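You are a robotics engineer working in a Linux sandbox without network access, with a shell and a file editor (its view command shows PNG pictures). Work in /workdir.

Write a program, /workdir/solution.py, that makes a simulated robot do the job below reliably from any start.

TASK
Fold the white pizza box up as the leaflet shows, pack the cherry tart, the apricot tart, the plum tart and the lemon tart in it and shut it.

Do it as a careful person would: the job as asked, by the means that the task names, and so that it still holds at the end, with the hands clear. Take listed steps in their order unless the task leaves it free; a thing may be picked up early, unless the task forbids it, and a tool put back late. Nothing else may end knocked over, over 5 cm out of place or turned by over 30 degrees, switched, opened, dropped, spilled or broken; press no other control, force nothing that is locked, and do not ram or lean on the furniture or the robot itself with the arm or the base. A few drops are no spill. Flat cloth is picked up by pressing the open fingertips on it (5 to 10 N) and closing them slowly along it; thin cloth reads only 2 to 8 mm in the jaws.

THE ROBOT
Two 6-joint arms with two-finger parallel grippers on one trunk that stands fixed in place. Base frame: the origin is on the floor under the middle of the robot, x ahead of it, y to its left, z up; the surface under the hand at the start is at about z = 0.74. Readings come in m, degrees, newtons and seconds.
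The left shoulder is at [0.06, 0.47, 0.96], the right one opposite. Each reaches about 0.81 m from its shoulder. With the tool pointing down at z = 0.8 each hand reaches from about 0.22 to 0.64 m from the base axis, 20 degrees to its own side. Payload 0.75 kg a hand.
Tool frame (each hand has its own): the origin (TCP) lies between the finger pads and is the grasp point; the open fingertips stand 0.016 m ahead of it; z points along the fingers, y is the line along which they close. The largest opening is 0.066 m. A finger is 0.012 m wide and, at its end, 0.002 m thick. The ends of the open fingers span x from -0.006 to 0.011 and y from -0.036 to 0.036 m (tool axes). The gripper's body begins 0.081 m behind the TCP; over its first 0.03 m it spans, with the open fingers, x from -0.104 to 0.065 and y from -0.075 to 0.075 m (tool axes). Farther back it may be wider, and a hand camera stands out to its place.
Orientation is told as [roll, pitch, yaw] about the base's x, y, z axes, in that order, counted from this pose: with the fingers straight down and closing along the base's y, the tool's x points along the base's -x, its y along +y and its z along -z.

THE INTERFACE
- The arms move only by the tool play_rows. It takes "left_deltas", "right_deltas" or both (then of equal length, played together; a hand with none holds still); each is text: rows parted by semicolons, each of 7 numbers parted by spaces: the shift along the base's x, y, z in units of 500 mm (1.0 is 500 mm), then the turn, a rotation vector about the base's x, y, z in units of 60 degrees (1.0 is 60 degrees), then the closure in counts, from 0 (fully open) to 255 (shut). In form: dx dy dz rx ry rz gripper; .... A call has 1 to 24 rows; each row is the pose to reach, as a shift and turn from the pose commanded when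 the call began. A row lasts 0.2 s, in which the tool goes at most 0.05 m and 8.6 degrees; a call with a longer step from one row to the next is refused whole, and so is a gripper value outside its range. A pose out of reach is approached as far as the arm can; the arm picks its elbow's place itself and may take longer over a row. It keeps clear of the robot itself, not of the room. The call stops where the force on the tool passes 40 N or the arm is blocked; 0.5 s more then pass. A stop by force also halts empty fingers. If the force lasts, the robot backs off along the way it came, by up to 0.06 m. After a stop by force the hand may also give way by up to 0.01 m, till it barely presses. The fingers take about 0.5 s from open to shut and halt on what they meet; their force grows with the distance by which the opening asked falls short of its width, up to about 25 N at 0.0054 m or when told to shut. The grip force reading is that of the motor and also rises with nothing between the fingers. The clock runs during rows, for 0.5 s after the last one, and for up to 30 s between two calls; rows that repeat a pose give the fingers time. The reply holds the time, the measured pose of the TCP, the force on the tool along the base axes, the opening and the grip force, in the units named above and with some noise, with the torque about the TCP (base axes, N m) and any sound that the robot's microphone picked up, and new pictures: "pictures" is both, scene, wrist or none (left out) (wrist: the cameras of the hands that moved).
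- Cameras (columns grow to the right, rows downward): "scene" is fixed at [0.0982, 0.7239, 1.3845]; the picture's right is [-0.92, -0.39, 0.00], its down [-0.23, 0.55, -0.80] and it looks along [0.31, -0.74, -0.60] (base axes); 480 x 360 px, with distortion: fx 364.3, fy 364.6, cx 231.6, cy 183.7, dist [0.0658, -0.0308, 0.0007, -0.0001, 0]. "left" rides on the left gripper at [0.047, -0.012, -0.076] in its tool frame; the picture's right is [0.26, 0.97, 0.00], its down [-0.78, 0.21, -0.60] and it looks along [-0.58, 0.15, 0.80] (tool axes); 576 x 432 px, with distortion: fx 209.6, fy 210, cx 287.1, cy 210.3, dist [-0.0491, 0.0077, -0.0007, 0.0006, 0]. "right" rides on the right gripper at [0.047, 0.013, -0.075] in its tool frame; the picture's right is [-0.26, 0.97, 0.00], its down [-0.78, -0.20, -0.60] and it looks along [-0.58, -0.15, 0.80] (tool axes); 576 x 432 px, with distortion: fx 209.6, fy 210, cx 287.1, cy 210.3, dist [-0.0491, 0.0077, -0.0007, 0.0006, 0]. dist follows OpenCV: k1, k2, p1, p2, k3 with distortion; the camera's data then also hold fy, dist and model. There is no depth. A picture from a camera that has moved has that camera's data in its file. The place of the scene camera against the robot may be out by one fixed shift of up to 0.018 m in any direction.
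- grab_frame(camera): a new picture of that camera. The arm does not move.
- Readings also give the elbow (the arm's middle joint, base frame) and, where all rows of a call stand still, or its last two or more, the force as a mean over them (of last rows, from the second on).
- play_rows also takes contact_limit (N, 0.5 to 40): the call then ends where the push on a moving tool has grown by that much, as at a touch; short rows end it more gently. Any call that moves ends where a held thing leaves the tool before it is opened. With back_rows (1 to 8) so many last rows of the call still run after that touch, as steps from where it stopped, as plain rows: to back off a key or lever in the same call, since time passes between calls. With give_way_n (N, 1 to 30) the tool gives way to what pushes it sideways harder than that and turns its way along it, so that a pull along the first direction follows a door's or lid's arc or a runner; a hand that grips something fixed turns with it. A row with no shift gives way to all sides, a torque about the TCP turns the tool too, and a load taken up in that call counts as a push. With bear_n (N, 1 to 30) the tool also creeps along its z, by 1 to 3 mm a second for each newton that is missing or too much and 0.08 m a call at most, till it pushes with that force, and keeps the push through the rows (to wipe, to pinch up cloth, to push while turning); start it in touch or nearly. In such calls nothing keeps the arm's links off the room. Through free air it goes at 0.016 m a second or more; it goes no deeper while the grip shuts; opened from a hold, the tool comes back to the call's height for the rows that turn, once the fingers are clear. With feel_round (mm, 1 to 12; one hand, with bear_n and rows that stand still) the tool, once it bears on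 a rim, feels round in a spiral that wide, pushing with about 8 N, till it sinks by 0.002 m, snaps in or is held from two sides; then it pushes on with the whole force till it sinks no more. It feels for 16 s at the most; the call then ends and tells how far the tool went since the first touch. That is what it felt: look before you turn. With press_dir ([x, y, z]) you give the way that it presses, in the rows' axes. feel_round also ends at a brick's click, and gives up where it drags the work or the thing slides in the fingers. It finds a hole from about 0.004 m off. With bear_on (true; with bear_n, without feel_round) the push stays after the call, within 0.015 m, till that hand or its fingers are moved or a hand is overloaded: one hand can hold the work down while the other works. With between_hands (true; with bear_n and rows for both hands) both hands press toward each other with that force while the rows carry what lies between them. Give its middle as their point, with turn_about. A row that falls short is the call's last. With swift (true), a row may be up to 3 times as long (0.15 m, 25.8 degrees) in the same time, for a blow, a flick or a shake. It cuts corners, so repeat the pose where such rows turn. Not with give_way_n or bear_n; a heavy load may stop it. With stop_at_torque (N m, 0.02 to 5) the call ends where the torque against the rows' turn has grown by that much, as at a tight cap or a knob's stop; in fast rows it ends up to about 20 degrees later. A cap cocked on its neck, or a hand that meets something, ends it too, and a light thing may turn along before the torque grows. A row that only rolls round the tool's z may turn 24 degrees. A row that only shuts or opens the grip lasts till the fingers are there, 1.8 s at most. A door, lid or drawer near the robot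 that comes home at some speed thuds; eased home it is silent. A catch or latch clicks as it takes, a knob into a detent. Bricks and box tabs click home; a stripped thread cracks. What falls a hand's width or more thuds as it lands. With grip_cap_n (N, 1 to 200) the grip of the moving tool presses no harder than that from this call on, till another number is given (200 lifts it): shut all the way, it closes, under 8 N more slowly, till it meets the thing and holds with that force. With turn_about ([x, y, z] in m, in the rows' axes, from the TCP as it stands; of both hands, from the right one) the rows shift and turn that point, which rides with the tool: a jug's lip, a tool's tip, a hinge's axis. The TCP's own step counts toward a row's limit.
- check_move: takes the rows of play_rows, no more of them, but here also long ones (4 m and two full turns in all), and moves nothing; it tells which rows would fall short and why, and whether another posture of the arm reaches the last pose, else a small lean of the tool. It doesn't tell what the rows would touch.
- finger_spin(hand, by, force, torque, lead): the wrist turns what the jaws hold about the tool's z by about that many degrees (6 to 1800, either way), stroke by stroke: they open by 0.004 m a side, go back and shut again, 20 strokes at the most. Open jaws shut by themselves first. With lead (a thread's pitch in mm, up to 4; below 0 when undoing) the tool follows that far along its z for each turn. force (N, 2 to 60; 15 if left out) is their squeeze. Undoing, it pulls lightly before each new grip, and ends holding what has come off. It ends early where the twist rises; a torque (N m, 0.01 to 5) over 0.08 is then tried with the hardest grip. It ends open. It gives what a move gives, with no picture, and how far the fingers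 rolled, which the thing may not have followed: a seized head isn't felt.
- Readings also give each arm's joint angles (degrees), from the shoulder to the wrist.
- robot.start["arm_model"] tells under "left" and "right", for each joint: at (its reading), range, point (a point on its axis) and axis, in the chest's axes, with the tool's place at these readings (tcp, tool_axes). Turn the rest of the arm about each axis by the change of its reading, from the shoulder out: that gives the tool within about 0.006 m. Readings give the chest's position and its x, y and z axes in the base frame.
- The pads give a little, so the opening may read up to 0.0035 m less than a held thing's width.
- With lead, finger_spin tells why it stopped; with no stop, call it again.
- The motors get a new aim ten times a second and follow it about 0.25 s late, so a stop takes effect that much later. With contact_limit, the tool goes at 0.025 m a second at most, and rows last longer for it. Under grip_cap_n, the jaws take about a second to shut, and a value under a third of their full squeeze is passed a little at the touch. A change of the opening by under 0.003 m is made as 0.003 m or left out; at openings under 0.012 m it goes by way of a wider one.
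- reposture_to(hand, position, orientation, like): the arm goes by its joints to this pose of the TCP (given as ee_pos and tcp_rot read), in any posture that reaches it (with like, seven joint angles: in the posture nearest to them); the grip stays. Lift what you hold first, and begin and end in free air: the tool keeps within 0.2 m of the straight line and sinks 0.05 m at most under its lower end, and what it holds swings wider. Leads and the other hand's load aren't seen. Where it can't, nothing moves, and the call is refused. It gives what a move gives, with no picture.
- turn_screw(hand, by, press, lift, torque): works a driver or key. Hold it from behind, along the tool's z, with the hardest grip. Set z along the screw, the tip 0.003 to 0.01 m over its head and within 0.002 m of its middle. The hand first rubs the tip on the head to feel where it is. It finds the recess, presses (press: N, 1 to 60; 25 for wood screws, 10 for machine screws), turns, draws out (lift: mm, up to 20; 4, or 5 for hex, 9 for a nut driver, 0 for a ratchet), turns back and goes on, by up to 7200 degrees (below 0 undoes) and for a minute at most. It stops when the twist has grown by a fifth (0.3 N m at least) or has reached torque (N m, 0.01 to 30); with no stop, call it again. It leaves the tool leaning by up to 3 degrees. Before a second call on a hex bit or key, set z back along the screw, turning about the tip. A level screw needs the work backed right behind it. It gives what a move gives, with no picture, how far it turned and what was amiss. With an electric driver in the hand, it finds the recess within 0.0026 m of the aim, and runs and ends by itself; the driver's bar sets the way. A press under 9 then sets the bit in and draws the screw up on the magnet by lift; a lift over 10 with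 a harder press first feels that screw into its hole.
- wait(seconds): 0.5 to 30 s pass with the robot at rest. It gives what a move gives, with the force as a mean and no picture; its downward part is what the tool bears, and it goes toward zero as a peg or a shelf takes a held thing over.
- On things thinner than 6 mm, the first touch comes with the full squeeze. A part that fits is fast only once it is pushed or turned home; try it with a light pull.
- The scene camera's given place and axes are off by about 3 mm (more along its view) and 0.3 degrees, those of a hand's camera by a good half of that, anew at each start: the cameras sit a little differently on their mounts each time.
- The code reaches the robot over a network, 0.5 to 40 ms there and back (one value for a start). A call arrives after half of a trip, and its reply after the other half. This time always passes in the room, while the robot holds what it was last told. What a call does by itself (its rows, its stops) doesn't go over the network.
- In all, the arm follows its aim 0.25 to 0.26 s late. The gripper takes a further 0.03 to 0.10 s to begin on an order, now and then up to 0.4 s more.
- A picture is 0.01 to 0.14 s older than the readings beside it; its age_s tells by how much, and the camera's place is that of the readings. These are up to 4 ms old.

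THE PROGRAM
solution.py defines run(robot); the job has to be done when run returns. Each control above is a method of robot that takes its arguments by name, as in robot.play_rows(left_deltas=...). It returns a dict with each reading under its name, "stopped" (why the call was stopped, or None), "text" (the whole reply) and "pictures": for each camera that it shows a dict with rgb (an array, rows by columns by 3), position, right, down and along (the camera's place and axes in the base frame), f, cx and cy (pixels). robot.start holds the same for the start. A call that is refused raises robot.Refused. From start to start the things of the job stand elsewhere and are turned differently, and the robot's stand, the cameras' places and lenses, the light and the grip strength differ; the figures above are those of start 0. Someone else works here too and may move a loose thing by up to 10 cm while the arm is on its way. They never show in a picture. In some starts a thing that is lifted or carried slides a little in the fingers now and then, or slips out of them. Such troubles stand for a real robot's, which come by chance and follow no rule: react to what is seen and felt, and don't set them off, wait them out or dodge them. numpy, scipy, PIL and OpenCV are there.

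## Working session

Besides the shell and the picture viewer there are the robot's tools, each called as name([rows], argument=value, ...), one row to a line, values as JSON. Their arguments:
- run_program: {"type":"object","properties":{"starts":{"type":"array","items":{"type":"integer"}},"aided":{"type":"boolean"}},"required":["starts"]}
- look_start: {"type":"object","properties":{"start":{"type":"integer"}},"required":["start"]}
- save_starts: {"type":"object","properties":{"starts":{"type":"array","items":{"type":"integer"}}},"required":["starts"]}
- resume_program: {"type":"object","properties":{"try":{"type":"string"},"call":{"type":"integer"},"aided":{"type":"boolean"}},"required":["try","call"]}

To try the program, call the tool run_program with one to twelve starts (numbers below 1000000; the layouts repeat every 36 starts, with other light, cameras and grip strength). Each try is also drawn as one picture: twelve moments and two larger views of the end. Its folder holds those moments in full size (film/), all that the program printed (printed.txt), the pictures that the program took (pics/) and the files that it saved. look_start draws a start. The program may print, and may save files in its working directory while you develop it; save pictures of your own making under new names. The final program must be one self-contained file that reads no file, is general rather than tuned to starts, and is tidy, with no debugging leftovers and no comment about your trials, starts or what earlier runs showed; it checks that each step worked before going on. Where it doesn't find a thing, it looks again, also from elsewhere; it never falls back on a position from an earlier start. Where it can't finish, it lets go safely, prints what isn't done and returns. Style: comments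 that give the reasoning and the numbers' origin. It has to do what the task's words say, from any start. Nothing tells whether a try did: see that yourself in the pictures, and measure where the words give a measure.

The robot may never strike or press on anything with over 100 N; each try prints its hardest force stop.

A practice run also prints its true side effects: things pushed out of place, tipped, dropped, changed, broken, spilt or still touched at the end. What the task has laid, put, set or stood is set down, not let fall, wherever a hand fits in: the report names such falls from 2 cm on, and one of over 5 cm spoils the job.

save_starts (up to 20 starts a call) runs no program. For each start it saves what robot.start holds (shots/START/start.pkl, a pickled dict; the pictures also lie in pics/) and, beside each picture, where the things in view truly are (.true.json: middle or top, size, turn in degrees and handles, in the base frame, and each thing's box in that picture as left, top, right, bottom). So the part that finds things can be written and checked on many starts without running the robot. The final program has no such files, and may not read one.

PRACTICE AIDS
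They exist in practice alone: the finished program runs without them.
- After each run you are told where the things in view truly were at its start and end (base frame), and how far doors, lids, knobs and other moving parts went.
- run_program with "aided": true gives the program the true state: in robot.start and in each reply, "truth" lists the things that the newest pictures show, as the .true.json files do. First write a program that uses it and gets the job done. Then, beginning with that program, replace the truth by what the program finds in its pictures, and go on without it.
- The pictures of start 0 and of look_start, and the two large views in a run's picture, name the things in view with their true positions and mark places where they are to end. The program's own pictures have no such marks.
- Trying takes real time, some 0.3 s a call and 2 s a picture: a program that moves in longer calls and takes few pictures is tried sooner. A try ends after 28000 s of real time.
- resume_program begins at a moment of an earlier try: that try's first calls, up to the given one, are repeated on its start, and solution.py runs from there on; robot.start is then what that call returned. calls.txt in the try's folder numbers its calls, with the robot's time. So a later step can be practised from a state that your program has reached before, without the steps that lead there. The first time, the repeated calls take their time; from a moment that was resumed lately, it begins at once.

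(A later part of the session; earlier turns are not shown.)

```bash
cd /workdir && cat src/p4_move.py
```

```text
# ---------------------------------------------------------------------------------------------
# Moving. Paths are laid out for the true fingertips, turned into joint angles, and sent with
# the lead that the soft joints need.

class Failed(Exception):
    """A move ended early, or a step did not have the effect that it should."""


class Pose(NamedTuple):
    tip: np.ndarray                     # middle of the fingertips
    axes: np.ndarray
    opening: float = 0.0                # mm
    push: np.ndarray = np.zeros(3)      # force of the fingertips on the work

    def shifted(self, shift):
        return self._replace(tip=self.tip + shift)

    def raised(self, mm):
        return self._replace(tip=self.tip + UP * mm * MM, push=np.zeros(3))

    def backed(self, mm):
        return self._replace(tip=self.tip - self.axes[:, 2] * mm * MM, push=np.zeros(3))

    def opened(self, mm):
        return self._replace(opening=mm)

    def pressing(self, newtons):
        return self._replace(push=-UP * newtons)


USUAL = np.array([45, 35, 90, 0, 50, 30]) * DEG     # elbow up, wrist unflipped, for either arm
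FULL_GRIP = 200                                     # lifts the cap on the grip
LOCKED = 0.36       # share of the outline in place: a right fit gives about 0.6, a wrong one 0.2


def frame(z, y):
    """Tool axes with z as given and y as near to the given one as can be."""
    z = unit(z)
    y = unit(y - z * np.dot(y, z))
    return np.column_stack([np.cross(y, z), y, z])


def between(a, b, t):
    return a[0] + (b[0] - a[0]) * t, turn(turn_of(b[1] @ a[1].T) * t) @ a[1]


def steps_apart(a, b, stride, swing):
    return max(np.linalg.norm(b[0] - a[0]) / stride, np.linalg.norm(turn_of(b[1] @ a[1].T)) / swing)


class Hand:
    """The moves of one hand. Lengths are in millimetres, angles in degrees."""

    def __init__(self, rig, name):
        self.rig, self.name, self.world, self.arm = rig, name, rig.world, rig.world.arms[name]
        self.side = 1 if name == "left" else -1
        self.level = 0.0                # how much too high the fingertips read, found by touch
        self.bias = np.zeros(3)         # see guide
        self.pin = 0                    # N with which it pins the box to the table
        self.tart = None                # name of the tart that it holds

    @property
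    def width(self):
        return self.arm.width / MM

    @property
    def height(self):
        return (self.arm.tip_pose()[0][2] - TABLE) / MM - self.level

    def here(self):
        return Pose(*self.arm.tip_pose(), self.arm.opening)

    def pose(self, x, y, z, lean=0.0, opening=0.0, crosswise=False):
        """A pose in the box's frame; with a lean the fingers point toward the lid's end.

        The jaws close along y, or crosswise along x with the camera on the hand's own side.
        """
        world = self.world
        across = world.towards(self.side, 0) if crosswise else world.towards(0, world.sense)
        return Pose(world.at(x, y, z + self.level), frame(world.towards(0, sin(lean), -cos(lean)), across), opening)

    def reaching(self, point, z, lean, opening=0.0):
        """A pose over a point of the table with the fingers leaning straight away from the shoulder."""
        away = unit(np.r_[point[:2] - self.arm.chain.point[0][:2], 0])
        return Pose(np.r_[point[:2], TABLE + (z + self.level) * MM],
                    frame(away * sin(lean) - UP * cos(lean), np.cross(UP, away)), opening)

    def posture(self, pose):
        """Joint angles for a pose, as near to the usual ones as can be; None if out of reach."""
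        solutions = [self.arm.joints_for(pose.tip, pose.axes, USUAL + [0, 0, 0, 0, 0, roll * DEG]) for roll in (0, -90, 90)]
        return min((q for q, miss in solutions if miss < MM), key=lambda q: np.abs(q - USUAL).sum(), default=None)

    def ease(self, pose):
        """Degrees to spare from a stretched elbow, where the joints' friction alone reads as
        40 N, and from a straight wrist, where the arm can't follow a row."""
        q = self.posture(pose)
        return -90 if q is None else min(q[2] / DEG - 55, q[4] / DEG - 8, 6)

    def best_lean(self, *spots):
        """The lean nearest to 15 degrees that is easy at all these (point, height)."""
        return max((15, 20, 10, 26, 4, 32, 38, 45), key=lambda lean: min(self.ease(self.reaching(*spot, lean)) for spot in spots))

    def track(self, path, stride):
        """(joint angles, opening, push) for each row along straight lines through the poses."""
        arm = self.arm
        q, last, rows = arm.goal, Pose(*arm.tip_pose(arm.goal), push=arm.push), []
        for pose in path:
            change = pose.push - last.push
            parts = int(max(steps_apart(last, pose, stride * MM, min(6, 0.7 * stride) * DEG), np.linalg.norm(change) / 6)) + 1
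            for k in range(1, parts + 1):
                q, miss = arm.joints_for(*between(last, pose, k / parts), q)
                if miss > MM:
                    raise Failed(f"a pose is out of the {self.name} hand's reach")
                rows.append((q, pose.opening, last.push + change * k / parts))
            last = pose
        return rows

    def move(self, *path, stride=30, cap=None):
        """Go through the poses, stride at most in a row; cap limits the grip from now on."""
        self.rig.move({self: path}, stride, cap)

    def arrive(self, *path, stride=30):
        """Move through free air, and take what the joints fell short by into their lead."""
        self.move(*path, stride=stride)
        self.arm.learn()
        self.bias = np.zeros(3)

    def guide(self, *path, stride=8, gain=(0.6, 0.5)):
        """Move against the card's spring. What the hand misses its aim by, level and upright,
        goes into its next move with these gains."""
        self.move(*[pose.shifted(self.bias) for pose in path], stride=stride)
        self.bias = self.bias + (path[-1].tip - self.here().tip) * np.repeat(gain, (2, 1))

    def rise(self, z):
        """Straight up, or drawing in toward the shoulder where the arm would stretch."""
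        if self.height < z - 15:
            above = self.here().raised(z - self.height)
            inward = unit(np.r_[self.arm.chain.point[0][:2] - above.tip[:2], 0])
            for way in range(0, 101, 20):
                pose = above.shifted(inward * way * MM)
                q, miss = self.arm.joints_for(pose.tip, pose.axes, self.arm.q)
                if miss < MM and q[2] > min(self.arm.q[2], 45 * DEG):
                    break
            self.move(pose)

    def fly(self, pose):
        """Go by the joints to a pose high up; afterwards the commanded pose is known exactly."""
        self.rise(min(110, (pose.tip[2] - TABLE) / MM))
        self.world.forget_play(self.arm)
        arm, q = self.arm, self.posture(pose)
        if q is None:
            raise Failed(f"a pose is out of the {self.name} hand's reach")
        way = np.clip((q - arm.q) / (0.3 * DEG), -1, 1)
        p, R = arm.chain.forward(q + arm.lead(q, way))[:2]
        reply = self.rig.call("reposture_to", hand=self.name, position=p.tolist(), like=np.degrees(np.insert(q, 2, 0)).tolist(),
                              orientation=Rotation.from_matrix(R @ DOWNWARD).as_euler("xyz", degrees=True).tolist())
        arm.goal, arm.way, arm.sent, arm.push = q, way, (p, R), np.zeros(3)
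        self.rig.check(reply, [self])

    def park(self):
        """Wait out at the side, high over the tarts and looking down on them."""
        self.rise(self.world.top() + 50)
        self.fly(self.reaching(np.array([0.43, self.side * 0.43]), 260, 0))

    def withdraw(self):
        """Let go of whatever is held or pressed, and draw back along the fingers."""
        pose = self.here().opened(min(self.width + 16, FULL_WIDTH) if self.width > 1 else 0)
        self.pin, self.tart = 0, None
        self.move(pose, pose, pose.raised(3), stride=10, cap=FULL_GRIP)
        if self.height < 90:
            self.move(pose.raised(3).backed(45), stride=15)
            self.rise(110)

    def hold(self, x, y, lean, newtons):
        """Pin the box's floor to the table with the shut fingertips."""
        if self.pin:
            return
        self.fly(self.pose(x, y, 120, lean))
        self.arrive(self.pose(x, y, 70, lean), self.pose(x, y, 13, lean))
        self.move(self.pose(x, y, CARD / MM, lean).pressing(6), stride=5)
        self.move(self.here().pressing(newtons), stride=5)
        self.pin = newtons

    def unhold(self):
        if self.pin:
            self.pin = 0
            self.move(self.here(), self.here().raised(100), stride=20)


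class Rig:
    """Both hands, the cameras, and what they have shown."""

    def __init__(self, robot):
        self.robot = robot
        self.world = World(robot.start)
        self.hands = {name: Hand(self, name) for name in HANDS}
        self.tarts = {}                 # name -> (middle, its spread)
        self.clicks = 0

    def call(self, control, **arguments):
        try:
            reply = getattr(self.robot, control)(**arguments)
        except self.robot.Refused as refusal:
            raise Failed(f"the robot refused a move: {refusal}") from None
        for arm in self.world.arms.values():
            arm.read(reply)
        self.clicks += str(reply.get("heard")).count("click")
        return reply

    def check(self, reply, moved):
        """Raise Failed if the call was cut short; False if only the card has slid from the fingers.

        A stop slackens both arms, so a hand that pins the box has to press anew.
        """
        if not reply["stopped"] and "out of reach" not in reply["text"]:
            return True
        harmless = "left the tool" in str(reply["stopped"]) and not any(hand.tart for hand in moved)
        for hand in self.hands.values():
            if hand in moved or reply["stopped"]:
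                (hand.arm.slacken if harmless and hand in moved else hand.arm.halt)(np.array(reply[hand.name + "_wrist_force"]))
        for hand in self.hands.values():
            if hand.pin and hand not in moved:
                hand.move(hand.here().pressing(hand.pin), stride=5)
        if not harmless:
            raise Failed(reply["stopped"] or "a row fell short")
        return False

    def move(self, paths, stride=30, cap=None):
        """Play the paths (hand -> poses) together; the shorter one waits at its end.

        Each joint is led by its friction while it turns. The lead is taken back in two last
        rows, so that a hand at rest presses with just what its lag is worth.
        """
        tracks = {hand: hand.track(path, stride) for hand, path in paths.items()}
        for hand in tracks:
            hand.arm.way = np.zeros(6)
        rows = [{hand: hand.arm.command(*track[min(i, len(track) - 1)], gliding=i <= len(track)) for hand, track in tracks.items()}
                for i in range(max(map(len, tracks.values())) + 2)]
        while rows:
            rows = self.play(rows, cap)

    def play(self, aims, cap):
        """Make one call toward these aims (hand -> place, axes, opening); return those left over."""
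        last, rows = {hand: hand.arm.sent for hand in aims[0]}, []
        for aim in aims:
            parts = int(max(steps_apart(last[hand], aim[hand], 0.048, 8.3 * DEG) for hand in aim)) + 1
            rows += [{hand: (*between(last[hand], aim[hand], k / parts), aim[hand][2]) for hand in aim} for k in range(1, parts + 1)]
            last = aim
        arguments, count = {} if cap is None else {"grip_cap_n": cap}, min(len(rows), 24)
        for hand in last:
            p0, R0 = hand.arm.sent
            arguments[hand.name + "_deltas"] = "; ".join(
                " ".join(f"{v:.6f}" for v in np.r_[(p - p0) / 0.5, turn_of(R @ R0.T) / (60 * DEG)])
                + f" {np.clip(255 * (1 - opening / FULL_WIDTH), 0, 255):.0f}" for p, R, opening in (row[hand] for row in rows[:count]))
        reply = self.call("play_rows", **arguments)
        for hand in last:
            hand.arm.sent = rows[count - 1][hand][:2]
        if self.check(reply, last):
            return rows[count:]
        stop = re.search(r"row (\d+)", reply["stopped"])
        return rows[min(int(stop[1]) if stop else count, len(rows) - 1):]

    def views(self, *cameras):
        return [self.world.view(name, self.robot.grab_frame(camera=name)["pictures"][name]) for name in cameras]

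    def note_tarts(self, views):
        """A sighting replaces what is known if it is sharper, or if the tart has plainly moved.
        From afar two fillings may look alike; of two names for one place the sharper one counts."""
        for view in views:
            for name, (middle, spread) in find_tarts(view).items():
                rivals = [other for other, (place, _) in self.tarts.items() if other != name and np.linalg.norm(place - middle) < 35 * MM]
                known, doubt = self.tarts.get(name, (middle, np.inf))
                if (spread < doubt or np.linalg.norm(middle - known) > 2 * (spread + doubt)) and all(
                        spread < self.tarts[other][1] for other in rivals):
                    self.tarts[name] = middle, spread
                    for other in rivals:
                        del self.tarts[other]

    def fit_best(self, views, doubts, enough=1.0):
        """Fit what is believed to the views, anew after each of these ways of doubting it, until
        a fit is good enough. Keep the best one if it is a right one, and tell whether it is."""
        world, fits = self.world, []
        x, P = world.x.copy(), world.P.copy()
        for doubt in doubts:
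            world.x[:], world.P = x, P.copy()
            doubt()
            fits.append((world.fit(views), world.x.copy(), world.P))
            if fits[-1][0] > enough:
                break
        share, *best = max(fits, key=lambda fit: fit[0])
        world.x[:], world.P = best if share > LOCKED else (x, P)
        for view in views:
            world.aim(view)
        if share > LOCKED:
            self.note_tarts(views)
        return share > LOCKED

    def observe(self, *cameras, earlier=(), slid=4):
        """Take pictures and correct what is believed, by them and by views taken just before;
        slid is how far the box is expected to have slid since it was last seen (mm)."""
        views = [*earlier, *self.views(*cameras)]
        if not self.fit_best(views, [partial(self.world.loosen, shift) for shift in (slid, 3 * slid)], 0.5):
            raise Failed("the box is not where it was")
        return views

    def locate(self, views, guesses, shift):
        """Whether the box is found within about shift (mm) of one of the guesses (x, y, yaw)."""
        return self.fit_best(views, [partial(self.world.place, *guess, shift, 3) for guess in guesses])
```

```bash
cd /workdir && cat src/p5_fold.py
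```

```text
# ---------------------------------------------------------------------------------------------
# Working on one crease. A crease keeps about 0.63 of the farthest bend that it has had, less
# 10 degrees (measured), so a wall stands upright only after a bend to about 160 degrees.

def springback(farthest):
    return 0.63 * farthest - 10


class Crease:
    """A hand at work across a crease, with one finger inside it and one outside.

    Places are (inward of the crease, over the table); a positive tilt leans the hand over the box.
    """

    def __init__(self, hand, name, along=0.0):
        self.hand, self.world, self.name = hand, hand.world, name
        _, point, axis, outline = PANELS[name]
        self.out = np.cross(UP, axis)
        self.place = point / MM + np.abs(axis) * along
        self.length = np.median(np.sort((outline - point[:2]) @ self.out[:2])[-2:]) / MM
        self.dip = 2.1                  # how far the outer fingertip reaches down a flat wall's edge
        self.press = 19                 # N on the inner fingertip; the joints' friction reads as up to 20 more

    def outer(self, inward, z, tilt, width=0.0, ask=None, push=(0, 0)):
        """The pose with the outer fingertip at this place; push is (inward, down)."""
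        world, out = self.world, self.world.towards(*self.out)
        across = out * cos(tilt) + UP * sin(tilt)
        usual = self.hand.pose(0, 0, 0, crosswise=abs(self.out[0]) > 0.5).axes[:, 1]
        tip = world.at(*self.place[:2], z + self.hand.level) - (out * inward + across * width / 2) * MM
        return Pose(tip, frame(out * sin(tilt) - UP * cos(tilt), across * np.sign(usual @ out)),
                    width if ask is None else ask, -out * push[0] - UP * push[1])

    def inner(self, inset, rise, tilt, width, ask=None, press=0.0):
        """The pose with the inner fingertip inset from the crease and rise over the card."""
        return self.outer(inset - width * cos(tilt), CARD / MM + rise + width * sin(tilt), tilt, width, ask, (0, press))

    def on_wall(self, angle, r, tilt, ask, press=0.0):
        """The pose with the middle of the fingertips r up a wall that stands at this angle."""
        return self.outer(-r * cos(angle), CARD / MM / 2 + r * sin(angle), tilt, 0, ask, (0, press))

    def inner_tip(self):
        """Inset of the inner fingertip and its rise over the card, as read."""
        tip, axes = self.hand.here()[:2]
        across = axes[:, 1] * np.sign(axes[:, 1] @ self.world.towards(*self.out))
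        local = self.world.local(tip - across * self.hand.width * MM / 2)
        return (self.place - local) @ self.out, local[2] - self.hand.level - CARD / MM

    def hover(self, angle):
        """Over the crease, with the open fingers either side of the wall's plan."""
        return self.inner(4, max(25, self.length * sin(angle) + 10), 0, min(self.length + 12, FULL_WIDTH))

    def overlook(self):
        return self.outer(85, 80, 0, 0, FULL_WIDTH)

    def measure(self):
        """The wall's angle. From one place two angles can look alike, so it is seen from two."""
        hand = self.hand
        if hand.height < 90:
            hand.move(self.hover(90), stride=15)
        hand.arrive(self.overlook())
        earlier = hand.rig.views(hand.name)
        hand.arrive(self.hover(90))
        hand.rig.observe(hand.name, earlier=earlier)
        if self.world.doubt(self.name) > 6:
            raise Failed(f"the {self.name} can't be made out")
        return self.world.angle(self.name)

    def seat(self, angle, tilt, inset):
        """Set the inner fingertip by the crease and bring the outer finger up to the wall's edge."""
        hand, span = self.hand, self.length * cos(angle) + 3 * sin(angle) + inset
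        wide, aim = self.length + 12, inset + 2
        hand.arrive(self.inner(aim, 12, tilt, span, wide), stride=15)
        hand.move(self.inner(aim, 0, tilt, span, wide, 6), stride=4, cap=FULL_GRIP)
        hand.level = np.clip(hand.level + self.inner_tip()[1], -6, 6)
        # pressed so lightly, the box slides until the edge and the crease just fit between the fingers
        hand.move(self.inner(aim, 0, tilt, span, span + 5, 6), *[self.inner(aim, 0, tilt, span, span, 6)] * 2, stride=6)
        return self.inner_tip()[0], span

    def bite(self, angle, farthest=52):
        """Pinch a low wall between its edge and its crease and tilt the hand, so that the outer
        finger takes the edge along by friction. The grip stays under the inner fingertip's
        friction, lest that slide; the press eases off with the tilt, to stay under the force stop."""
        hand, start, press = self.hand, -self.dip / self.length / DEG, self.press
        inset, span = self.seat(angle, start, -2)
        self.world.expect(self.name, angle + 24, 14)
        hand.move(self.inner(inset, 0, start, span, span, press), stride=6)
        hand.move(*[self.inner(inset, 0, start, span, 0, press)] * 2, cap=11)
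        least, reached = span - 8, 0
        slid = 0.6 * span < hand.width < span - 4
        # A new crease resists most at about 20 degrees, with 0.24 N m. A wall that slopes
        # already leans on the outer finger and needs less friction.
        for tilts, cap in zip(((11,), (21,), (28, farthest)), (13, 16, 18) if angle < 12 else (12, 12, 13)):
            if hand.width > least:
                hand.move(*[self.inner(self.inner_tip()[0], 0, tilt, hand.width, 0, press - 3 * (tilt > 25)) for tilt in tilts], stride=6, cap=cap)
                reached = tilts[-1] if hand.width > least else reached
        # Too deep, the outer fingertip stands on the table and the inner one, unloaded, slides;
        # too shallow, the outer one misses the edge.
        if reached < 20 and angle < 4:
            self.dip = np.clip(self.dip + (-0.6 if slid else 0.6), 0.7, 3.1)
        if hand.width < least:
            return hand.withdraw()
        width, inset, wide = hand.width, self.inner_tip()[0], self.length + 10
        tilt = min(springback(angle + farthest), 35)
        hand.move(*[self.inner(inset, 0, farthest, width + 2, width + 4, 12)] * 2, self.inner(inset, 0, tilt + 5, width + 4, press=9),
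                  self.inner(inset + 1, 2, tilt, width + 4), *[self.inner(inset + 3, 3, tilt, wide)] * 2, stride=8)
        hand.move(self.inner(inset + 3, 6, 0, wide), self.hover(40), stride=12)

    def stand_up(self, angle, tilt):
        """Shut the jaws on a wall that slopes enough to rise between them, then tilt it farther."""
        hand = self.hand
        inset, span = self.seat(angle, 0, 2)
        self.world.expect(self.name, (angle + springback(86 + tilt)) / 2 + 5, 15)
        hand.move(self.inner(inset, 0, 0, span, span, self.press), stride=6, cap=20)
        hand.move(*[self.inner(inset - 2, 0, 0, width, width - 3, self.press - 3) for width in np.linspace(span, 3, 10)],
                  *[self.inner(inset - 2, 0, 0, 2, 0, self.press - 3)] * 2, stride=6)
        self.check_grip()
        inset, back = self.inner_tip()[0], springback(86 + tilt) - 77
        hand.move(self.inner(inset + 1, 0, tilt, 2, 0, 12), stride=10, cap=FULL_GRIP)
        hand.move(self.inner(inset, 0, back, 2, 0, 5), self.inner(inset + 4, 3, back, 14, 24),
                  self.on_wall(back + 83, self.length + 12, back, 24), stride=10)

    def overbend(self, angle):
        """Take the wall half way up, where the gripper's body clears the box at a tilt of 56."""
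        hand, r = self.hand, self.length / 2 + 1
        tilt = min(angle - 77, 0)
        hand.move(self.on_wall(angle + 4, self.length + 12, tilt, 24), self.on_wall(angle + 4, r, tilt, 24), stride=10, cap=FULL_GRIP)
        self.world.expect(self.name, 75, 13)
        hand.move(*[self.on_wall(angle + 6, r, tilt, 0)] * 3)
        self.check_grip()
        hand.move(*[self.on_wall(85 + t, r, t, 0, 8) for t in (0, 8, 16, 24, 32, 40, 48, 52, 56, 56)], stride=10)
        hand.move(*[self.on_wall(85 + t, r, t, 0, 8) for t in (45, 30, 15, 0)], self.on_wall(78, r, -7, 0), stride=12)
        hand.move(*[self.on_wall(78, r, -7, 24)] * 2, self.on_wall(82, self.length + 12, -7, 24), stride=15)

    def fold_over(self):
        """Pin the card with the inner fingertip, just beyond the wall's reach, and shut the outer
        finger on the wall until it lies almost flat. So nothing pushes the box along."""
        hand = self.hand

        def at(width, press):
            # at these tilts the wall's edge rolls on the outer finger without sliding, until the
            # fingertip takes over, 28 mm up the wall; at the least width the wall lies at 163 degrees
            tilt = np.interp(width, (17.6, 25.4, 35, 48, 63), (27.4, 38.4, 39.8, 34.4, 25))
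            return self.inner(self.length + 2, 0, tilt, width, press=press)

        hand.arrive(at(FULL_WIDTH, 0).raised(45), at(FULL_WIDTH, 0).raised(25), stride=20)
        hand.move(at(FULL_WIDTH, 0).raised(10), stride=10, cap=FULL_GRIP)
        self.world.expect(self.name, 85, 13)
        hand.move(at(FULL_WIDTH, 6), at(FULL_WIDTH, self.press - 3), stride=4)
        hand.move(*[at(width, self.press - 3) for width in (*np.linspace(63, 17.6, 16), 17.6, 17.6)], stride=6)
        hand.move(at(25, 9), at(33, 7), at(42, 5), at(52, 4), at(FULL_WIDTH, 2), at(FULL_WIDTH, 0).raised(4), stride=8)
        hand.move(at(FULL_WIDTH, 0).raised(35), stride=15)

    def check_grip(self):
        if not 1.2 < self.hand.width < 5:
            raise Failed(f"the {self.name} is not between the fingers")

    def set_to(self, rest):
        """Bend the wall in stages, each chosen by the angle seen, until it rests at this angle."""
        hand = self.hand
        hand.fly(self.overlook().raised(30))
        overbent = False
        for _ in range(10):
            angle = self.measure()
            if angle >= rest:
                return hand.rise(100)
            try:
                if angle < 30:
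                    self.bite(max(angle, 0), 52 if rest > 20 else 38)
                elif angle < 58:
                    self.stand_up(angle, 48 if rest > 50 else 8)
                elif rest < 80 or angle < (68 if overbent else 74):
                    self.overbend(angle)
                    overbent = True
                else:
                    self.fold_over()
            except Failed as trouble:
                print(f"While bending the {self.name}: {trouble}.")
                if "force" in str(trouble):
                    self.press = max(self.press - 2, 13)
                hand.withdraw()
                hand.fly(self.overlook().raised(30))
        raise Failed(f"the {self.name} does not stay up")


def swing_ear(hand, end, s, start, farthest, rest):
    """Swing an ear in with the shut fingers, half way up it, until it rests at this angle."""
    world, name = hand.world, named(end + " ear", s)
    e, r, lean = (-1, 43, 25) if end == "front" else (1, 38, -32)

    def at(angle, r=r):
        hinge = 91.5 + 25 / np.tan(world.angle(named("side", s)) * DEG)
        return hand.pose(s * (hinge - r * sin(angle)), e * (93.2 + r * cos(angle)), 22.5, lean)

    for _ in range(3):
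        if world.doubt(name) < 6 and world.angle(name) >= rest:
            return
        first = min(start, world.angle(name) - 32)
        hand.move(at(first, r + 4).raised(55), at(first, r + 4))
        world.expect(name, 60, 25)
        hand.move(*[at(a) for a in np.linspace(first + 15, farthest, 11)], stride=12)
        hand.arrive(*[at(a) for a in np.linspace(farthest, 50, 6)], at(50).raised(55), at(75, 20).raised(60), stride=20)
        hand.rig.observe(hand.name)
        farthest += 3
    if world.doubt(name) > 6 or world.angle(name) < rest:
        raise Failed(f"the {name} does not stay in")


class Hem(Crease):
    """The front wall with its narrow top and its inner wall, which fold over the front ears.
    The other hand pins the floor meanwhile."""

    def __init__(self, hand):
        super().__init__(hand, "front")

    @staticmethod
    def along(angle):
        return np.array([-cos(angle), sin(angle)])

    def on_inner(self, wall, top, hem, d):
        """The place d along the inner wall; hem is the sum of the top's and the inner wall's angles."""
        return 48 * self.along(wall) + 6.8 * self.along(wall + top) + d * self.along(wall + hem)

    def crease_top(self):
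        """Slide the jaws over the lifted inner wall up to the narrow top, bend that by 110
        degrees, and with the same grip lift the front wall far enough for a finger to go under."""
        hand, world, at = self.hand, self.world, self.outer
        wall, top, inner = map(world.angle, ("front", "top", "inner"))
        edge, high = self.on_inner(wall, top, top + inner, 47.6)
        low, tilt = max(high - 12, 5), max(wall + top + inner, 35) - 90
        hand.move(at(edge - 20, low + 65, -20, 30), cap=FULL_GRIP)
        hand.arrive(at(edge - 16, low + 15, tilt, 30), stride=20)
        hand.rig.observe(hand.name, slid=0.5)
        hand.guide(at(edge - 14, low + 1, tilt, 30), gain=(0.8, 0.8))
        hand.guide(at(edge - 12, low, tilt, 30), at(edge + 7, max(low - 10, 5), tilt, 30))
        for name, angle, spread in (("front", 15, 12.5), ("top", 35, 25), ("inner", 12, 6)):
            world.expect(name, angle, spread)
        hand.guide(at(-57, 17, -52, 30, push=(2, -2)))
        # the fingertips have to end on the top, which lies 48 to 55 mm from the front wall's foot
        for opening in (16, 5, 5, 5):
            hand.guide(self.on_wall(26, 51, -50, opening, -2))
            if opening == 5 and abs(np.linalg.norm((world.local(hand.here().tip) - self.place - UP * (hand.level + 1.4))[1:]) - 51) < 1:
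                break
        hand.guide(*[self.on_wall(26, 51, -50, 0, -2)] * 3, gain=(0, 0))
        self.check_grip()
        hand.guide(at(-48, 14, -20, 2, 0, (-1, 3)), at(-48.5, 6, 10, 2, 0, (0, 5)), at(-48, 4, 35, 2, 0, (0, 7)), gain=(0, 0))
        self.check_grip()

        def lifted(angle, force, ask=0):
            return at(-48.5 * cos(angle), 2.5 + 48.5 * sin(angle), min(angle - 20, 15), 2, ask, (force * sin(angle), -force * cos(angle)))

        hand.guide(at(-48.5, 4, -10, 2, 0, (0, 3)), gain=(0, 0))
        hand.bias = hand.bias / 2
        hand.guide(*[lifted(angle, min(angle / 4, 4)) for angle in range(10, 51, 10)])
        free = lifted(25, 0, 24)
        hand.guide(lifted(35, 0), lifted(25, 0), free, free, gain=(0, 0))
        hand.arrive(at(-60, 100, 5, 2, 24), stride=15)
        self.world.expect("front", 23, 6)

    def clasp(self, wall, hem, r, push, d=36):
        """The pose with the outer fingertip r up the front wall and the inner one d along the inner wall."""
        top = np.interp(hem, (66, 100, 130, 160, 180), (59, 83, 92, 95, 75))   # its share, as measured
        inner = self.on_inner(wall, top, hem, d) - 1.4 * self.along(wall + hem + 90)
        outer = (inner[1] if r is None else r) * self.along(wall) - 1.4 * self.along(wall + 90)
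        gap = inner - outer
        return self.outer(outer[0], outer[1] + 1.4, -np.arctan2(gap[1], gap[0]) / DEG, np.linalg.norm(gap), push=push)

    def roll_over(self):
        """Raise the front wall with the lower finger, fold the hem over with the upper one, and
        go down astride it until the inner wall stands on the floor."""
        hand, at, clasp = self.hand, self.outer, self.clasp

        def arc(angle):
            return at(-40 * cos(angle) - 1.4 * sin(angle), 1.4 + 40 * sin(angle) - 1.4 * cos(angle), -62, FULL_WIDTH,
                      push=(4.2 * sin(angle), -4.2 * cos(angle)))

        hand.move(at(-100, 110, -20, FULL_WIDTH), cap=FULL_GRIP)
        hand.arrive(at(-110, 44, -62, FULL_WIDTH), stride=20)
        hand.guide(at(-76, 25, -62, FULL_WIDTH), at(-58, 14, -62, FULL_WIDTH), at(-38, 10, -62, FULL_WIDTH), gain=(0, 0.5))
        for name, angle, spread in (("front", 55, 20), ("top", 62, 8), ("inner", 50, 28)):
            self.world.expect(name, angle, spread)
        for angles in (range(24, 61, 6), (66, 72), (76, 80)):
            hand.guide(*map(arc, angles), gain=(0.8, 0.5))
        # The hem bears on the ears and so draws the sides upright, but it also pushes the ears
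        # inward, where they would prop it. Eased once, it lets them spring back.
        for stretch in ([(80, 40, (4, 0))] * 3 + [(80, 66, (4, 0))], [(82, 75, (2, 3)), (82, 85, (2, 3))],
                        [(84, 92, (0, 5)), (84, 100, (0, 5)), (86, 108, (0, 6))],
                        [(86, 100, (2, 2)), (86, 90, (2, 2)), (86, 80, (4, 0)), (86, 70, (4, 0))],
                        [(86, 85, (2, 3)), (87, 92, (0, 5)), (87, 100, (0, 5)), (87, 108, (0, 5))]):
            hand.guide(*[clasp(wall, hem, 39, push) for wall, hem, push in stretch], gain=(0.6, 0))
        hand.guide(clasp(89, 119, None, (0, 6)), clasp(89, 125, None, (0, 6)), stride=5, gain=(0.5, 0))
        # The tabs meet the floor at 158 degrees; till then the fingers slide down easily.
        for hem, d in ((138, 37), (148, 42), (153, 46), (154, 47)):
            pose = clasp(89, hem, None, (0, 2), d)
            # opened for a moment, lest the robot take that slide for a lost grip and stop
            hand.guide(*[pose.opened(hand.width + 5)] * 2 * (hem == 148), pose, stride=5, gain=(0.4, 0.6))
        # Scraping the tabs over the floor takes about all of the grip, even this low down. If they
        # stick, a roll of the hand lifts the inner wall a little, and the arm helps to push.
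        for roll, outward in ((0, 0), (8, 3), (11, 6), (11, 6)):
            if hand.width > 12:
                hand.guide(*[at(-1.5, hand.height, tilt, 9, 0, (-outward, 0)) for tilt in (0, -roll, -roll, -roll, 0, 0)], gain=(0, 0))

    def lock(self):
        """With the hem pinched: ease the grip, so that the tabs can drop, and draw them down."""
        hand = self.hand
        if not 6.5 < hand.width < 12:
            raise Failed("the hem is not folded between the fingers")
        for name, angle in (("front", 89.5), ("top", 80), ("inner", 100)):
            self.world.expect(name, angle, 4)
        for s in SIDES:
            self.world.expect(named("side", s), 88.7, 1)
            self.world.expect(named("front ear", s), 89.5, 1)
        pose = hand.here()
        for cap in (13, 7, 5, 4):
            hand.move(*[pose] * 3, cap=cap)
        for down in (1.5, 3, 4):
            if hand.rig.clicks < 2:
                hand.move(*[pose.raised(-down).pressing(3)] * 3, stride=4)
        pose = hand.here().opened(24)
        hand.move(pose, pose, pose.raised(60), stride=15, cap=FULL_GRIP)

    def press_home(self):
        """Press on the top, with the fingertips across it lest they wedge into a crease. More
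        than about 20 N there would tip the box."""
        hand = self.hand
        pose = hand.pose(0, -93, 52.5, opening=30, crosswise=True)
        hand.fly(pose.raised(55))
        hand.arrive(pose.raised(12))
        hand.rig.observe(hand.name)
        pose = hand.pose(0, -93, 52.5, opening=30, crosswise=True)
        hand.move(pose.raised(3), pose.pressing(6), *[pose.pressing(14)] * 2, stride=4)
        hand.move(pose, pose.raised(50), stride=15)
        self.world.expect("top", 88, 4)
        self.world.expect("inner", 92, 4)
```

```bash
cd /workdir && cat src/p6_job.py
```

```text
# ---------------------------------------------------------------------------------------------
# The job.

# Where the box lies (x, y, yaw, with the lid to the left) until its far side stands, until its
# front wall is locked, and from then on: there the arms reach all round the part in hand with
# their elbows well bent, and keep clear of the robot's own shelf.
STATIONS = np.array([(0.39, -0.05, -6 * DEG), (0.403, -0.045, -6 * DEG), (0.398, -0.035, 0)])
# What the blank and the hands low down take up there, as (half width, least y, most y) in mm
WORK_SPACE = ((150, -205, 372), (45, -380, 392))
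# Places of the tarts in the box, far one first; the fingers go into the gaps between them
LID_END_PLACES, FRONT_END_PLACES = ((35, 36), (-33, 36)), ((33, -30), (-33, -30))
GRASP_HEIGHT = 9        # mm: low on the cup, clear of the table
TART_GRIP = 3           # N: a tart weighs about 0.4 N and would keep a dent from 7 N on


class Job(Rig):
    def __init__(self, robot):
        super().__init__(robot)
        self.packed = {}                # name -> its place in the box

    @property
    def lid_hand(self):
        return self.hands["left" if self.world.sense > 0 else "right"]

    @property
    def front_hand(self):
        return self.hands["right" if self.world.sense > 0 else "left"]

    # ---- finding things

    def look_down(self, hand, point, z, lean=None):
        pose = hand.reaching(point, z, hand.best_lean((point, z)) if lean is None else lean, FULL_WIDTH)
        hand.fly(pose)
        hand.arrive(pose)

    def find_blank(self):
        """Find the flat blank anywhere in reach, and learn from it how the arms truly stand."""
        world = self.world
        views = [world.view(name, picture) for name, picture in self.robot.start["pictures"].items()]
        for lookout in ((0.42, 0.2), (0.34, 0.3), (0.5, 0.28), None):
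            world.x[PLACE][:2], world.x[YAW] = (0.42, 0), 0
            x, y, yaw = world.search(views, range(-88, 90, 4), 0.35, 0.02)
            # the blank's two ends look much alike from afar; its middle lies 83 mm from the floor's
            if self.locate(views, [(x, y, yaw), (x - 0.165 * np.sin(yaw), y + 0.165 * np.cos(yaw), yaw + np.pi)], 20):
                break
            if lookout is None:
                raise Failed("the blank is not in sight")
            for hand in self.hands.values():
                self.look_down(hand, np.multiply(lookout, (1, hand.side)), 220)
            views = self.views("scene", *HANDS)

    def calibrate(self):
        """Look at the blank from high and from low, there with the fingertips before the card."""
        spots = self.drag_spots()
        for hand, spot in spots.items():
            self.look_down(hand, self.world.at(*spot), 190)
        self.observe("scene", *HANDS)
        for z in (70, 45):
            self.move({hand: [hand.reaching(self.world.at(*spot), z, hand.best_lean((self.world.at(*spot), z)), FULL_WIDTH)]
                       for hand, spot in spots.items()})
            for view in self.observe(*[hand.name for hand in spots]):
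                view.arm.learn()
                if self.world.sight_fingertips(view):
                    del spots[self.hands[view.arm.name]]
            if not spots:
                break

    def find_box_again(self):
        """Look for the box, folded as it is, up to 0.15 m from where it was."""
        world = self.world
        for away in (210, 130):
            z = max(200, world.top() + 70)
            self.look_down(self.front_hand, world.at(-20, -away), z)
            self.lid_hand.rise(z)
            self.look_down(self.lid_hand, world.at(-20, away + 130), z)
            views = self.views("scene", *HANDS)
            if self.locate(views, [(*world.x[PLACE][:2], world.x[YAW]), world.search(views, range(-32, 33, 4), 0.15, 0.005)], 8):
                return
        raise Failed("the box is not in sight")

    def find_tart(self, name):
        """Where a tart is; if that isn't known, each hand searches its own side of the table."""
        z = max(240, self.world.top() + 50)
        # looking straight down from there, a camera sees 0.1 m to the front and to the back
        lookouts = [(hand, np.array([x, y * hand.side])) for y in (0.42, 0.26) for x in (0.43, 0.3, 0.56) for hand in self.hands.values()]
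        # the red and the purple tart are tried on the left first only to save time
        for hand, point in sorted(lookouts, key=lambda lookout: (lookout[0].side > 0) != (name in ("cherry", "plum"))):
            if name in self.tarts:
                break
            hand.rise(z)
            self.look_down(hand, point, z, 4)
            self.note_tarts(self.views(hand.name, "scene"))
        if name not in self.tarts:
            raise Failed(f"the {name} tart is not in sight")
        return self.tarts[name][0]

    # ---- handling tarts

    def hand_for(self, point):
        return self.hands["left" if point[1] > self.world.at(0, 40)[1] else "right"]

    def grasp_pose(self, hand, point, lean):
        """Beside the robot's own shelf (x under 0.19) the jaws close along it and lean away from it."""
        pose = hand.reaching(point, GRASP_HEIGHT, lean, FULL_WIDTH)
        if point[0] < 0.28:
            pose = pose._replace(axes=frame([sin(lean), 0, -cos(lean)], np.array([0, 1.0, 0])))
        return pose.shifted(pose.axes[:, 2] * [1, 1, 0] * 8 * MM)

    def pick(self, hand, name, lean):
        """Look at a tart closely, follow it if it has been moved a little, and grip it gently."""
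        point = self.find_tart(name)
        hand.rise(self.world.top() + 50)
        hand.fly(self.grasp_pose(hand, point, lean).backed(130))
        for back in (100, 50, 50):
            hand.arrive(self.grasp_pose(hand, point, lean).backed(back), stride=20)
            views = self.views(hand.name)
            self.tarts.pop(name, None)
            self.note_tarts(views)
            point, shift = self.find_tart(name), np.linalg.norm(self.find_tart(name) - point)
            if shift > 35 * MM or hand.height > 130:
                raise Failed(f"the {name} tart has been moved")
            if back == 50 and shift < 6 * MM:
                break
        pose = self.grasp_pose(hand, point, lean)
        hand.move(pose.backed(30), pose, stride=10)
        hand.move(*[pose.opened(0)] * 6, cap=TART_GRIP)
        hand.tart = name
        hand.move(pose.opened(0).raised(30), stride=15)
        self.check_held(hand, name)

    def check_held(self, hand, name):
        if not 38 < hand.width < 60:
            self.tarts.pop(name, None)
            raise Failed(f"the {name} tart is not in the fingers")

    def put(self, hand, name, pose, opening):
        """Lower a tart until it just bears on what is under it, and let go."""
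        hand.arrive(pose.opened(0).raised(25), stride=15)
        self.check_held(hand, name)
        hand.move(pose.opened(0).pressing(2), stride=6)
        hand.tart = None
        hand.move(*[pose.opened(opening)] * 3, pose.opened(opening).raised(60), stride=10)

    def stations(self):
        """Where the box should lie, now and later: (x, y, yaw)."""
        sense = self.world.sense
        ahead = STATIONS[2 if self.clicks else int(self.world.angle("side+") > 70):]
        return ahead * [1, sense, sense] + [0, 0, np.round(self.world.x[YAW] / np.pi) * np.pi]

    def off_station(self):
        return self.stations()[0] - np.r_[self.world.x[PLACE][:2], self.world.x[YAW]]

    def room(self, points):
        """Gap (mm) between tarts at these points and the space that the box and the hands need,
        at the box's stations and on its way there."""
        on_the_way = [(self.stations()[0] - t * self.off_station(), WORK_SPACE[:1]) for t in np.linspace(1, 0, 7)]
        gaps = []
        for (*middle, yaw), spaces in on_the_way + [(station, WORK_SPACE) for station in self.stations()]:
            x, y = ((np.atleast_2d(points) - middle) @ turn(UP * yaw)[:2, :2] / MM).T
            gaps += [np.hypot(np.maximum(np.abs(x) - half, 0), np.maximum(np.maximum(least - y, y - most), 0))
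                     for half, least, most in spaces]
        return np.min(gaps, 0) - TART_RADIUS / MM

    def handy(self, hand, point):
        """Whether a tart there can be taken with the small lean that packing needs."""
        return point[0] > 0.28 and hand.ease(hand.reaching(point, GRASP_HEIGHT, 15)) > -3

    def clear_space(self):
        """Set aside every tart that is in the way or awkward to reach."""
        for name in [name for name in FILLINGS if name not in self.packed]:
            self.find_tart(name)
        for name in [name for name in FILLINGS if name not in self.packed]:
            point = self.find_tart(name)
            hand = self.hand_for(point)
            if self.room(point)[0] > 2 and self.handy(hand, point):
                continue
            # well within the table and short of the leaflet, which stands behind the blank
            spots = np.mgrid[0.35:0.6:0.01, 0.3:0.52:0.01].reshape(2, -1).T * [1, hand.side]
            others = np.array([middle for other, (middle, _) in self.tarts.items() if other != name] + [(0, 0)])
            tight = np.minimum(self.room(spots) - 20, np.linalg.norm(spots[:, None] - others, axis=2).min(1) / MM - 88)
            cost = np.linalg.norm(spots - point, axis=1) / MM - 20 * np.minimum(tight, 0)
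            spot = next(spot for spot in spots[np.argsort(cost)] if self.handy(hand, spot))
            lean = -12 if point[0] < 0.28 else hand.best_lean((point, GRASP_HEIGHT), (spot, GRASP_HEIGHT))
            self.pick(hand, name, lean)
            pose = self.grasp_pose(hand, spot, lean)
            hand.move(pose.opened(0).raised(30), stride=20)
            self.put(hand, name, pose, FULL_WIDTH)
            self.tarts[name] = spot, 5 * MM

    # ---- placing the box

    def drag_spots(self):
        """A flat spot for each hand's fingertips, not too near the robot's shelf."""
        front = -115 if self.world.angle("front") < 3 else -30
        return {hand: (np.clip((0.3 - self.world.at(0, y)[0]) / MM, 0, 50), y)
                for hand, y in ((self.lid_hand, 215), (self.front_hand, front))}

    def centre(self, slack=5):
        """Slide the box to its station under two fingertips, whose friction beats the table's."""
        world = self.world
        for _ in range(5):
            change = self.off_station()
            if (np.abs(change) < (slack * MM, (slack + 6) * MM, (slack / 4 + 2) * DEG)).all():
                return
            self.clear_space()
            starts = {}
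            for hand, spot in self.drag_spots().items():
                end = self.stations()[0][:2] + turn(UP * change[2])[:2, :2] @ (world.at(*spot) - world.at(0, 0))[:2]
                starts[hand] = spot, hand.best_lean((world.at(*spot), 3), (end, 3))
                hand.fly(hand.reaching(world.at(*spot), 110, starts[hand][1]))
            self.move({hand: [hand.reaching(world.at(*spot), 60, lean)] for hand, (spot, lean) in starts.items()})
            self.observe(*HANDS)
            poses = {hand: hand.reaching(world.at(*spot), CARD / MM, lean) for hand, (spot, lean) in starts.items()}
            self.move({hand: [pose.raised(12)] for hand, pose in poses.items()}, 20)
            self.move({hand: [pose.pressing(8)] for hand, pose in poses.items()}, 5)
            middle, change, paths = world.at(0, 0), self.off_station(), {}
            # The fingertips turn with the box, as they would otherwise hold it from turning.
            ts = np.linspace(0, 1, 3 + int((np.linalg.norm(change[:2]) + 0.2 * abs(change[2])) / (7 * MM)))
            for hand in poses:
                pose = hand.here()
                tips = [middle + t * np.r_[change[:2], 0] + turn(UP * change[2] * t) @ (pose.tip - middle) for t in ts]
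                paths[hand] = [Pose(b, pose.axes @ turn(-UP * change[2] * t), 0, 3.6 * unit(b - a) - 8 * UP)
                               for a, b, t in zip(tips, tips[1:], ts[1:])]
            self.move(paths, 10)
            self.move({hand: [hand.here(), hand.here().raised(100)] for hand in poses}, 20)
            world.place(*self.stations()[0], 12, 3)
            self.observe("scene", *HANDS)
        raise Failed("the box does not slide to its station")

    # ---- folding

    def raise_side(self, s):
        """A side is taken near its front end, which the arm reaches more easily."""
        Crease(self.front_hand, named("side", s), -78 if s > 0 else -70).set_to(74)

    def fold_ears(self, end, farthest=135, rest=60):
        holder, hand = (self.lid_hand, self.front_hand)[::1 if end == "front" else -1]
        e = -1 if end == "front" else 1
        hand.fly(hand.pose(0, e * 150, 120, -28 * e))
        holder.hold(0, *((30, -30, 20) if end == "front" else (-22, 25, 14)))
        hand.arrive(hand.pose(-30, e * 120, 90, -28 * e))
        self.observe(*HANDS)
        for s in SIDES:
            swing_ear(hand, end, s, 45, farthest, rest)
        hand.rise(100)

    def fold_front(self):
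        world, hem = self.world, Hem(self.front_hand)
        self.lid_hand.hold(0, 30, -30, 20)
        if world.angle("top") < 40:
            if world.angle("front") + world.angle("top") + world.angle("inner") < 11:
                Crease(hem.hand, "inner").set_to(10)
            hem.hand.fly(hem.outer(-110, 110, 0, 30))
            hem.crease_top()
            self.observe(*HANDS)
            if world.doubt("top") > VAGUE or world.angle("top") < 40:
                raise Failed("the top of the front wall is not creased")
        if world.angle("front") < 80:
            hem.hand.fly(hem.outer(-100, 115, -10, 30))
            hem.roll_over()
        else:
            hem.hand.fly(hem.outer(3, 110, 0))
            hem.hand.move(hem.outer(3, 60, 0, 0, 30), hem.outer(3, 9, 0, 0, 30), *[hem.outer(3, 9, 0)] * 4, stride=10, cap=FULL_GRIP)
        hem.lock()
        hem.press_home()
        if self.clicks < 1:
            raise Failed("the tabs have not clicked into their slots")
        self.lid_hand.unhold()

    def crease_wing(self, s):
        """A wing slides in past the side only if it stands at 87 degrees or more."""
        Crease(self.lid_hand, named("wing", s), 260).set_to(86.5)

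    def crease_flap(self):
        """Only half creased, the flap springs against the inner wall, and that keeps the lid shut."""
        Crease(self.lid_hand, "flap").set_to(42)

    def behind_lid(self, angle):
        """The shut fingers on the outside of the lid, which turns with the back wall at this angle."""
        return self.lid_hand.pose(0, 96.6 + 205 * cos(angle) + 3 * sin(angle), 1.4 + 205 * sin(angle),
                                  -np.interp(angle, (60, 90), (55, 35)))

    def on_lid(self, gape, r, hand=None, lean=-35):
        """The shut fingers r out on the lid, which gapes by this angle from the upright back wall."""
        return (hand or self.lid_hand).pose(0, 97.5 - r * cos(gape) + 3 * sin(gape), 49.4 + r * sin(gape) + 2.6 * cos(gape), lean)

    def lid_slope(self):
        return self.world.angle("back") + 0.8 * self.world.angle("lid")

    def get_behind_lid(self):
        hand, pose = self.lid_hand, self.behind_lid(self.lid_slope() - 10)
        hand.rise(self.world.top() + 50)
        hand.fly(pose.backed(110).raised(max(self.world.top() - 70, 60)))
        hand.move(pose.backed(110), cap=FULL_GRIP)
        hand.arrive(pose)

    def raise_lid(self):
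        """Lift the lid by a wing until a finger fits behind it, then push the back wall upright."""
        world, hand = self.world, self.lid_hand
        self.front_hand.hold(0, -22, 25, 14)

        def on_wing(angle, opening=0):
            return hand.pose(-87.6, 96.6 + 172 * cos(angle) - 20 * sin(angle), 1.4 + 172 * sin(angle) + 20 * cos(angle),
                             0.3 * angle - 10, opening, crosswise=True)

        if world.angle("back") < 13:
            hand.fly(on_wing(0, 24).raised(90))
            hand.arrive(on_wing(self.lid_slope(), 24).raised(40))
            self.observe(hand.name)
            start = max(self.lid_slope(), 0)
            hand.move(on_wing(start, 24), *[on_wing(start)] * 4, stride=20, cap=12)
            if not 1.2 < hand.width < 5:
                raise Failed("the wing is not between the fingers")
            world.expect("back", 18, 13)
            world.expect("lid", 4, 3)
            hand.move(*map(on_wing, np.linspace(start, 70, 15)[1:]), stride=20)
            hand.move(*map(on_wing, range(65, 19, -5)), *[on_wing(20, 24)] * 2, on_wing(20, 24).backed(80), stride=20)
            self.observe(*HANDS)
            if world.doubt("back") > VAGUE or world.angle("back") < 13:
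                raise Failed("the lid does not stay lifted")
        self.get_behind_lid()
        world.expect("back", 35, 13)
        hand.move(*map(self.behind_lid, np.linspace(self.lid_slope() - 15, 90, 15)), *[self.on_lid(gape, 150) for gape in (85, 80, 75, 70)], stride=20)
        hand.move(*map(self.behind_lid, (90, 75, 60, 45, 30)), self.behind_lid(27).backed(90), stride=20)
        self.front_hand.unhold()
        self.observe("scene", self.front_hand.name)
        if world.doubt("back") > VAGUE or world.angle("back") < 25:
            raise Failed("the back wall does not stay up")
        hand.park()

    # ---- packing and shutting

    def pack(self, name):
        world = self.world
        self.clear_space()
        hand = self.hand_for(self.find_tart(name))
        other = self.front_hand if hand is self.lid_hand else self.lid_hand
        if abs(other.here().tip[1]) < 0.3:
            other.park()
        places = LID_END_PLACES + FRONT_END_PLACES if hand is self.lid_hand else FRONT_END_PLACES + LID_END_PLACES
        place = next(place for place in places if place not in self.packed.values())
        lean = min(hand.best_lean((self.find_tart(name), GRASP_HEIGHT), (world.at(*place), GRASP_HEIGHT)), 20)
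        self.pick(hand, name, lean)

        def goal():
            return self.grasp_pose(hand, world.at(*place), lean).raised(CARD / MM).opened(0)

        # as low as can be: the one hand has to pass over the raised lid, the other over the front wall
        if hand is self.lid_hand:
            high = world.top() + 30
            way = [hand.here().raised(high - 30), goal().raised(high).shifted(world.towards(0, 0.12))]
        else:
            way = [hand.here().raised(38)]
        hand.arrive(*way, goal().raised(65), stride=25)
        self.check_held(hand, name)
        self.observe(hand.name, "scene")
        self.put(hand, name, goal(), 60)
        seen = find_tarts(self.views(hand.name)[0], TABLE + CARD).get(name)
        if seen is None or np.abs(world.local(np.r_[seen[0], TABLE])[:2]).max() > 62:
            raise Failed(f"the {name} tart is not seen in the box")
        self.packed[name] = place
        hand.move(*[pose.opened(60) for pose in way[::-1]])

    def shut(self):
        """One hand lowers the lid while the other bends the flap in, past the inner wall."""
        world, hand, front = self.world, self.lid_hand, self.front_hand
        front.fly(front.pose(0, -190, 120, 24))
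        front.move(front.pose(0, -190, 120, 24), cap=FULL_GRIP)
        self.observe("scene", front.name)
        self.get_behind_lid()
        hand.move(*map(self.behind_lid, np.linspace(self.lid_slope(), 90, 11)), stride=20)
        for name, angle, spread in (("back", 90, 2), ("lid", 59, 5)):
            world.expect(name, angle, spread)
        hand.arrive(*[self.on_lid(gape, np.interp(gape, (45, 65), (110, 150))) for gape in range(85, 29, -5)], stride=12)
        self.observe("scene", front.name)
        front.arrive(front.pose(0, -150, 118, 24), front.pose(0, -125, 92, 24), stride=20)
        hand.move(self.on_lid(22, 60).pressing(2), stride=8)
        # Leaning by 24 degrees, the flank of the fingers is upright and bears on the flap's edge.
        # Each line: place of that flank, its push, the lid's gape and the press on the lid.
        for y, z, push, gape, press in ((-116, 91, 0, 22, 3), (-108, 88, 1, 22, 3), (-96, 70, 3, 22, 3), (-86, 66, 4, 22, 3),
                                        (-79, 63, 4, 22, 4), (-79, 57, 4, 15, 5), (-84, 55, 4, 9, 6), (-88, 56, 2, 3, 7)):
            aims = {front: front.pose(0, y - 2, z, 24)._replace(push=world.towards(0, push)), hand: self.on_lid(gape, 60).pressing(press)}
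            self.move({h: [aim.shifted(h.bias)] for h, aim in aims.items()}, 5)
            for h, aim in aims.items():
                h.bias = h.bias + 0.6 * (aim.tip - h.here().tip)
        for name, angle in (("back", 87.5), ("lid", 93), ("flap", 86)):
            world.expect(name, angle, 4)
        front.move(front.pose(0, -104, 62, 24), front.pose(0, -104, 100, 24), stride=10)
        hand.move(hand.here(), hand.pose(0, 60, 90, -35), hand.pose(0, 160, 130, -35), stride=15)
        front.arrive(self.on_lid(12, 168, front, 24), stride=15)
        front.move(self.on_lid(2, 168, front, 24), self.on_lid(-1.5, 168, front, 24).pressing(3), stride=4)
        front.arrive(self.on_lid(3, 168, front, 24), front.pose(-30, -170, 120, 24), stride=15)
        world.expect("lid", 80, 15)
        self.observe("scene", *HANDS)
        if world.doubt("lid") > VAGUE or world.angle("back") + world.angle("lid") < 177:
            raise Failed("the lid does not stay shut")

    # ---- the whole

    def steps(self):
        """(what is to be done, how, the hand that must be out of the way)"""
        yield "finding the blank", self.find_blank
        yield "learning how the arms stand", self.calibrate
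        yield "placing the blank", self.centre
        for s in (1, -1):
            yield "raising the sides", self.with_room(self.lid_hand, self.raise_side, s, slack=5)
        yield "folding the back ears in", self.with_room(None, self.fold_ears, "back")
        yield "folding the front ears in", self.with_room(None, self.fold_ears, "front")
        yield "folding and locking the front wall", self.fold_front
        for s in (1, -1):
            yield "folding the lid's wings", self.with_room(self.front_hand, self.crease_wing, s, slack=11 if s > 0 else 18)
        yield "folding the lid's flap", self.with_room(self.front_hand, self.crease_flap, slack=18)
        # the back wall would jam under ears that rest much short of square
        yield "setting the back ears square", self.with_room(None, self.fold_ears, "back", 154, 86)
        yield "raising the back wall and the lid", self.raise_lid
        for name in FILLINGS:
            yield f"packing the {name} tart", lambda name=name: self.pack(name)
        yield "shutting the lid", self.shut

    def with_room(self, idle, step, *arguments, slack=12):
        """The step, begun with the box at its station, the tarts clear and the idle hand parked."""
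        def prepared():
            for hand in self.hands.values():
                hand.unhold()
            self.clear_space()
            self.centre(slack)
            if idle and abs(idle.here().tip[1]) < 0.38:
                idle.park()
            step(*arguments)
        return prepared

    def let_go(self):
        for hand in sorted(self.hands.values(), key=lambda hand: hand.pin):
            for _ in range(3):
                try:
                    hand.withdraw()
                    break
                except Failed as trouble:
                    print(f"While letting go: {trouble}.")

    def attempt(self, what, step, tries=5):
        for k in range(tries):
            try:
                if k and step != self.find_blank:
                    self.find_box_again()
                step()
                return True
            except Failed as trouble:
                print(f"While {what}: {trouble}.")
                self.let_go()
        return False

    def finish(self):
        self.let_go()
        for hand in self.hands.values():
            hand.park()


def run(robot):
    job = Job(robot)
    steps = job.steps()
    for what, step in steps:
        if not job.attempt(what, step):
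            print("Not done:", ", ".join(dict.fromkeys([what] + [what for what, _ in steps])) + ".")
            break
    else:
        print("The box is folded, packed and shut.")
    try:
        job.finish()
    except Failed as trouble:
        print(f"While clearing the hands: {trouble}.")
```

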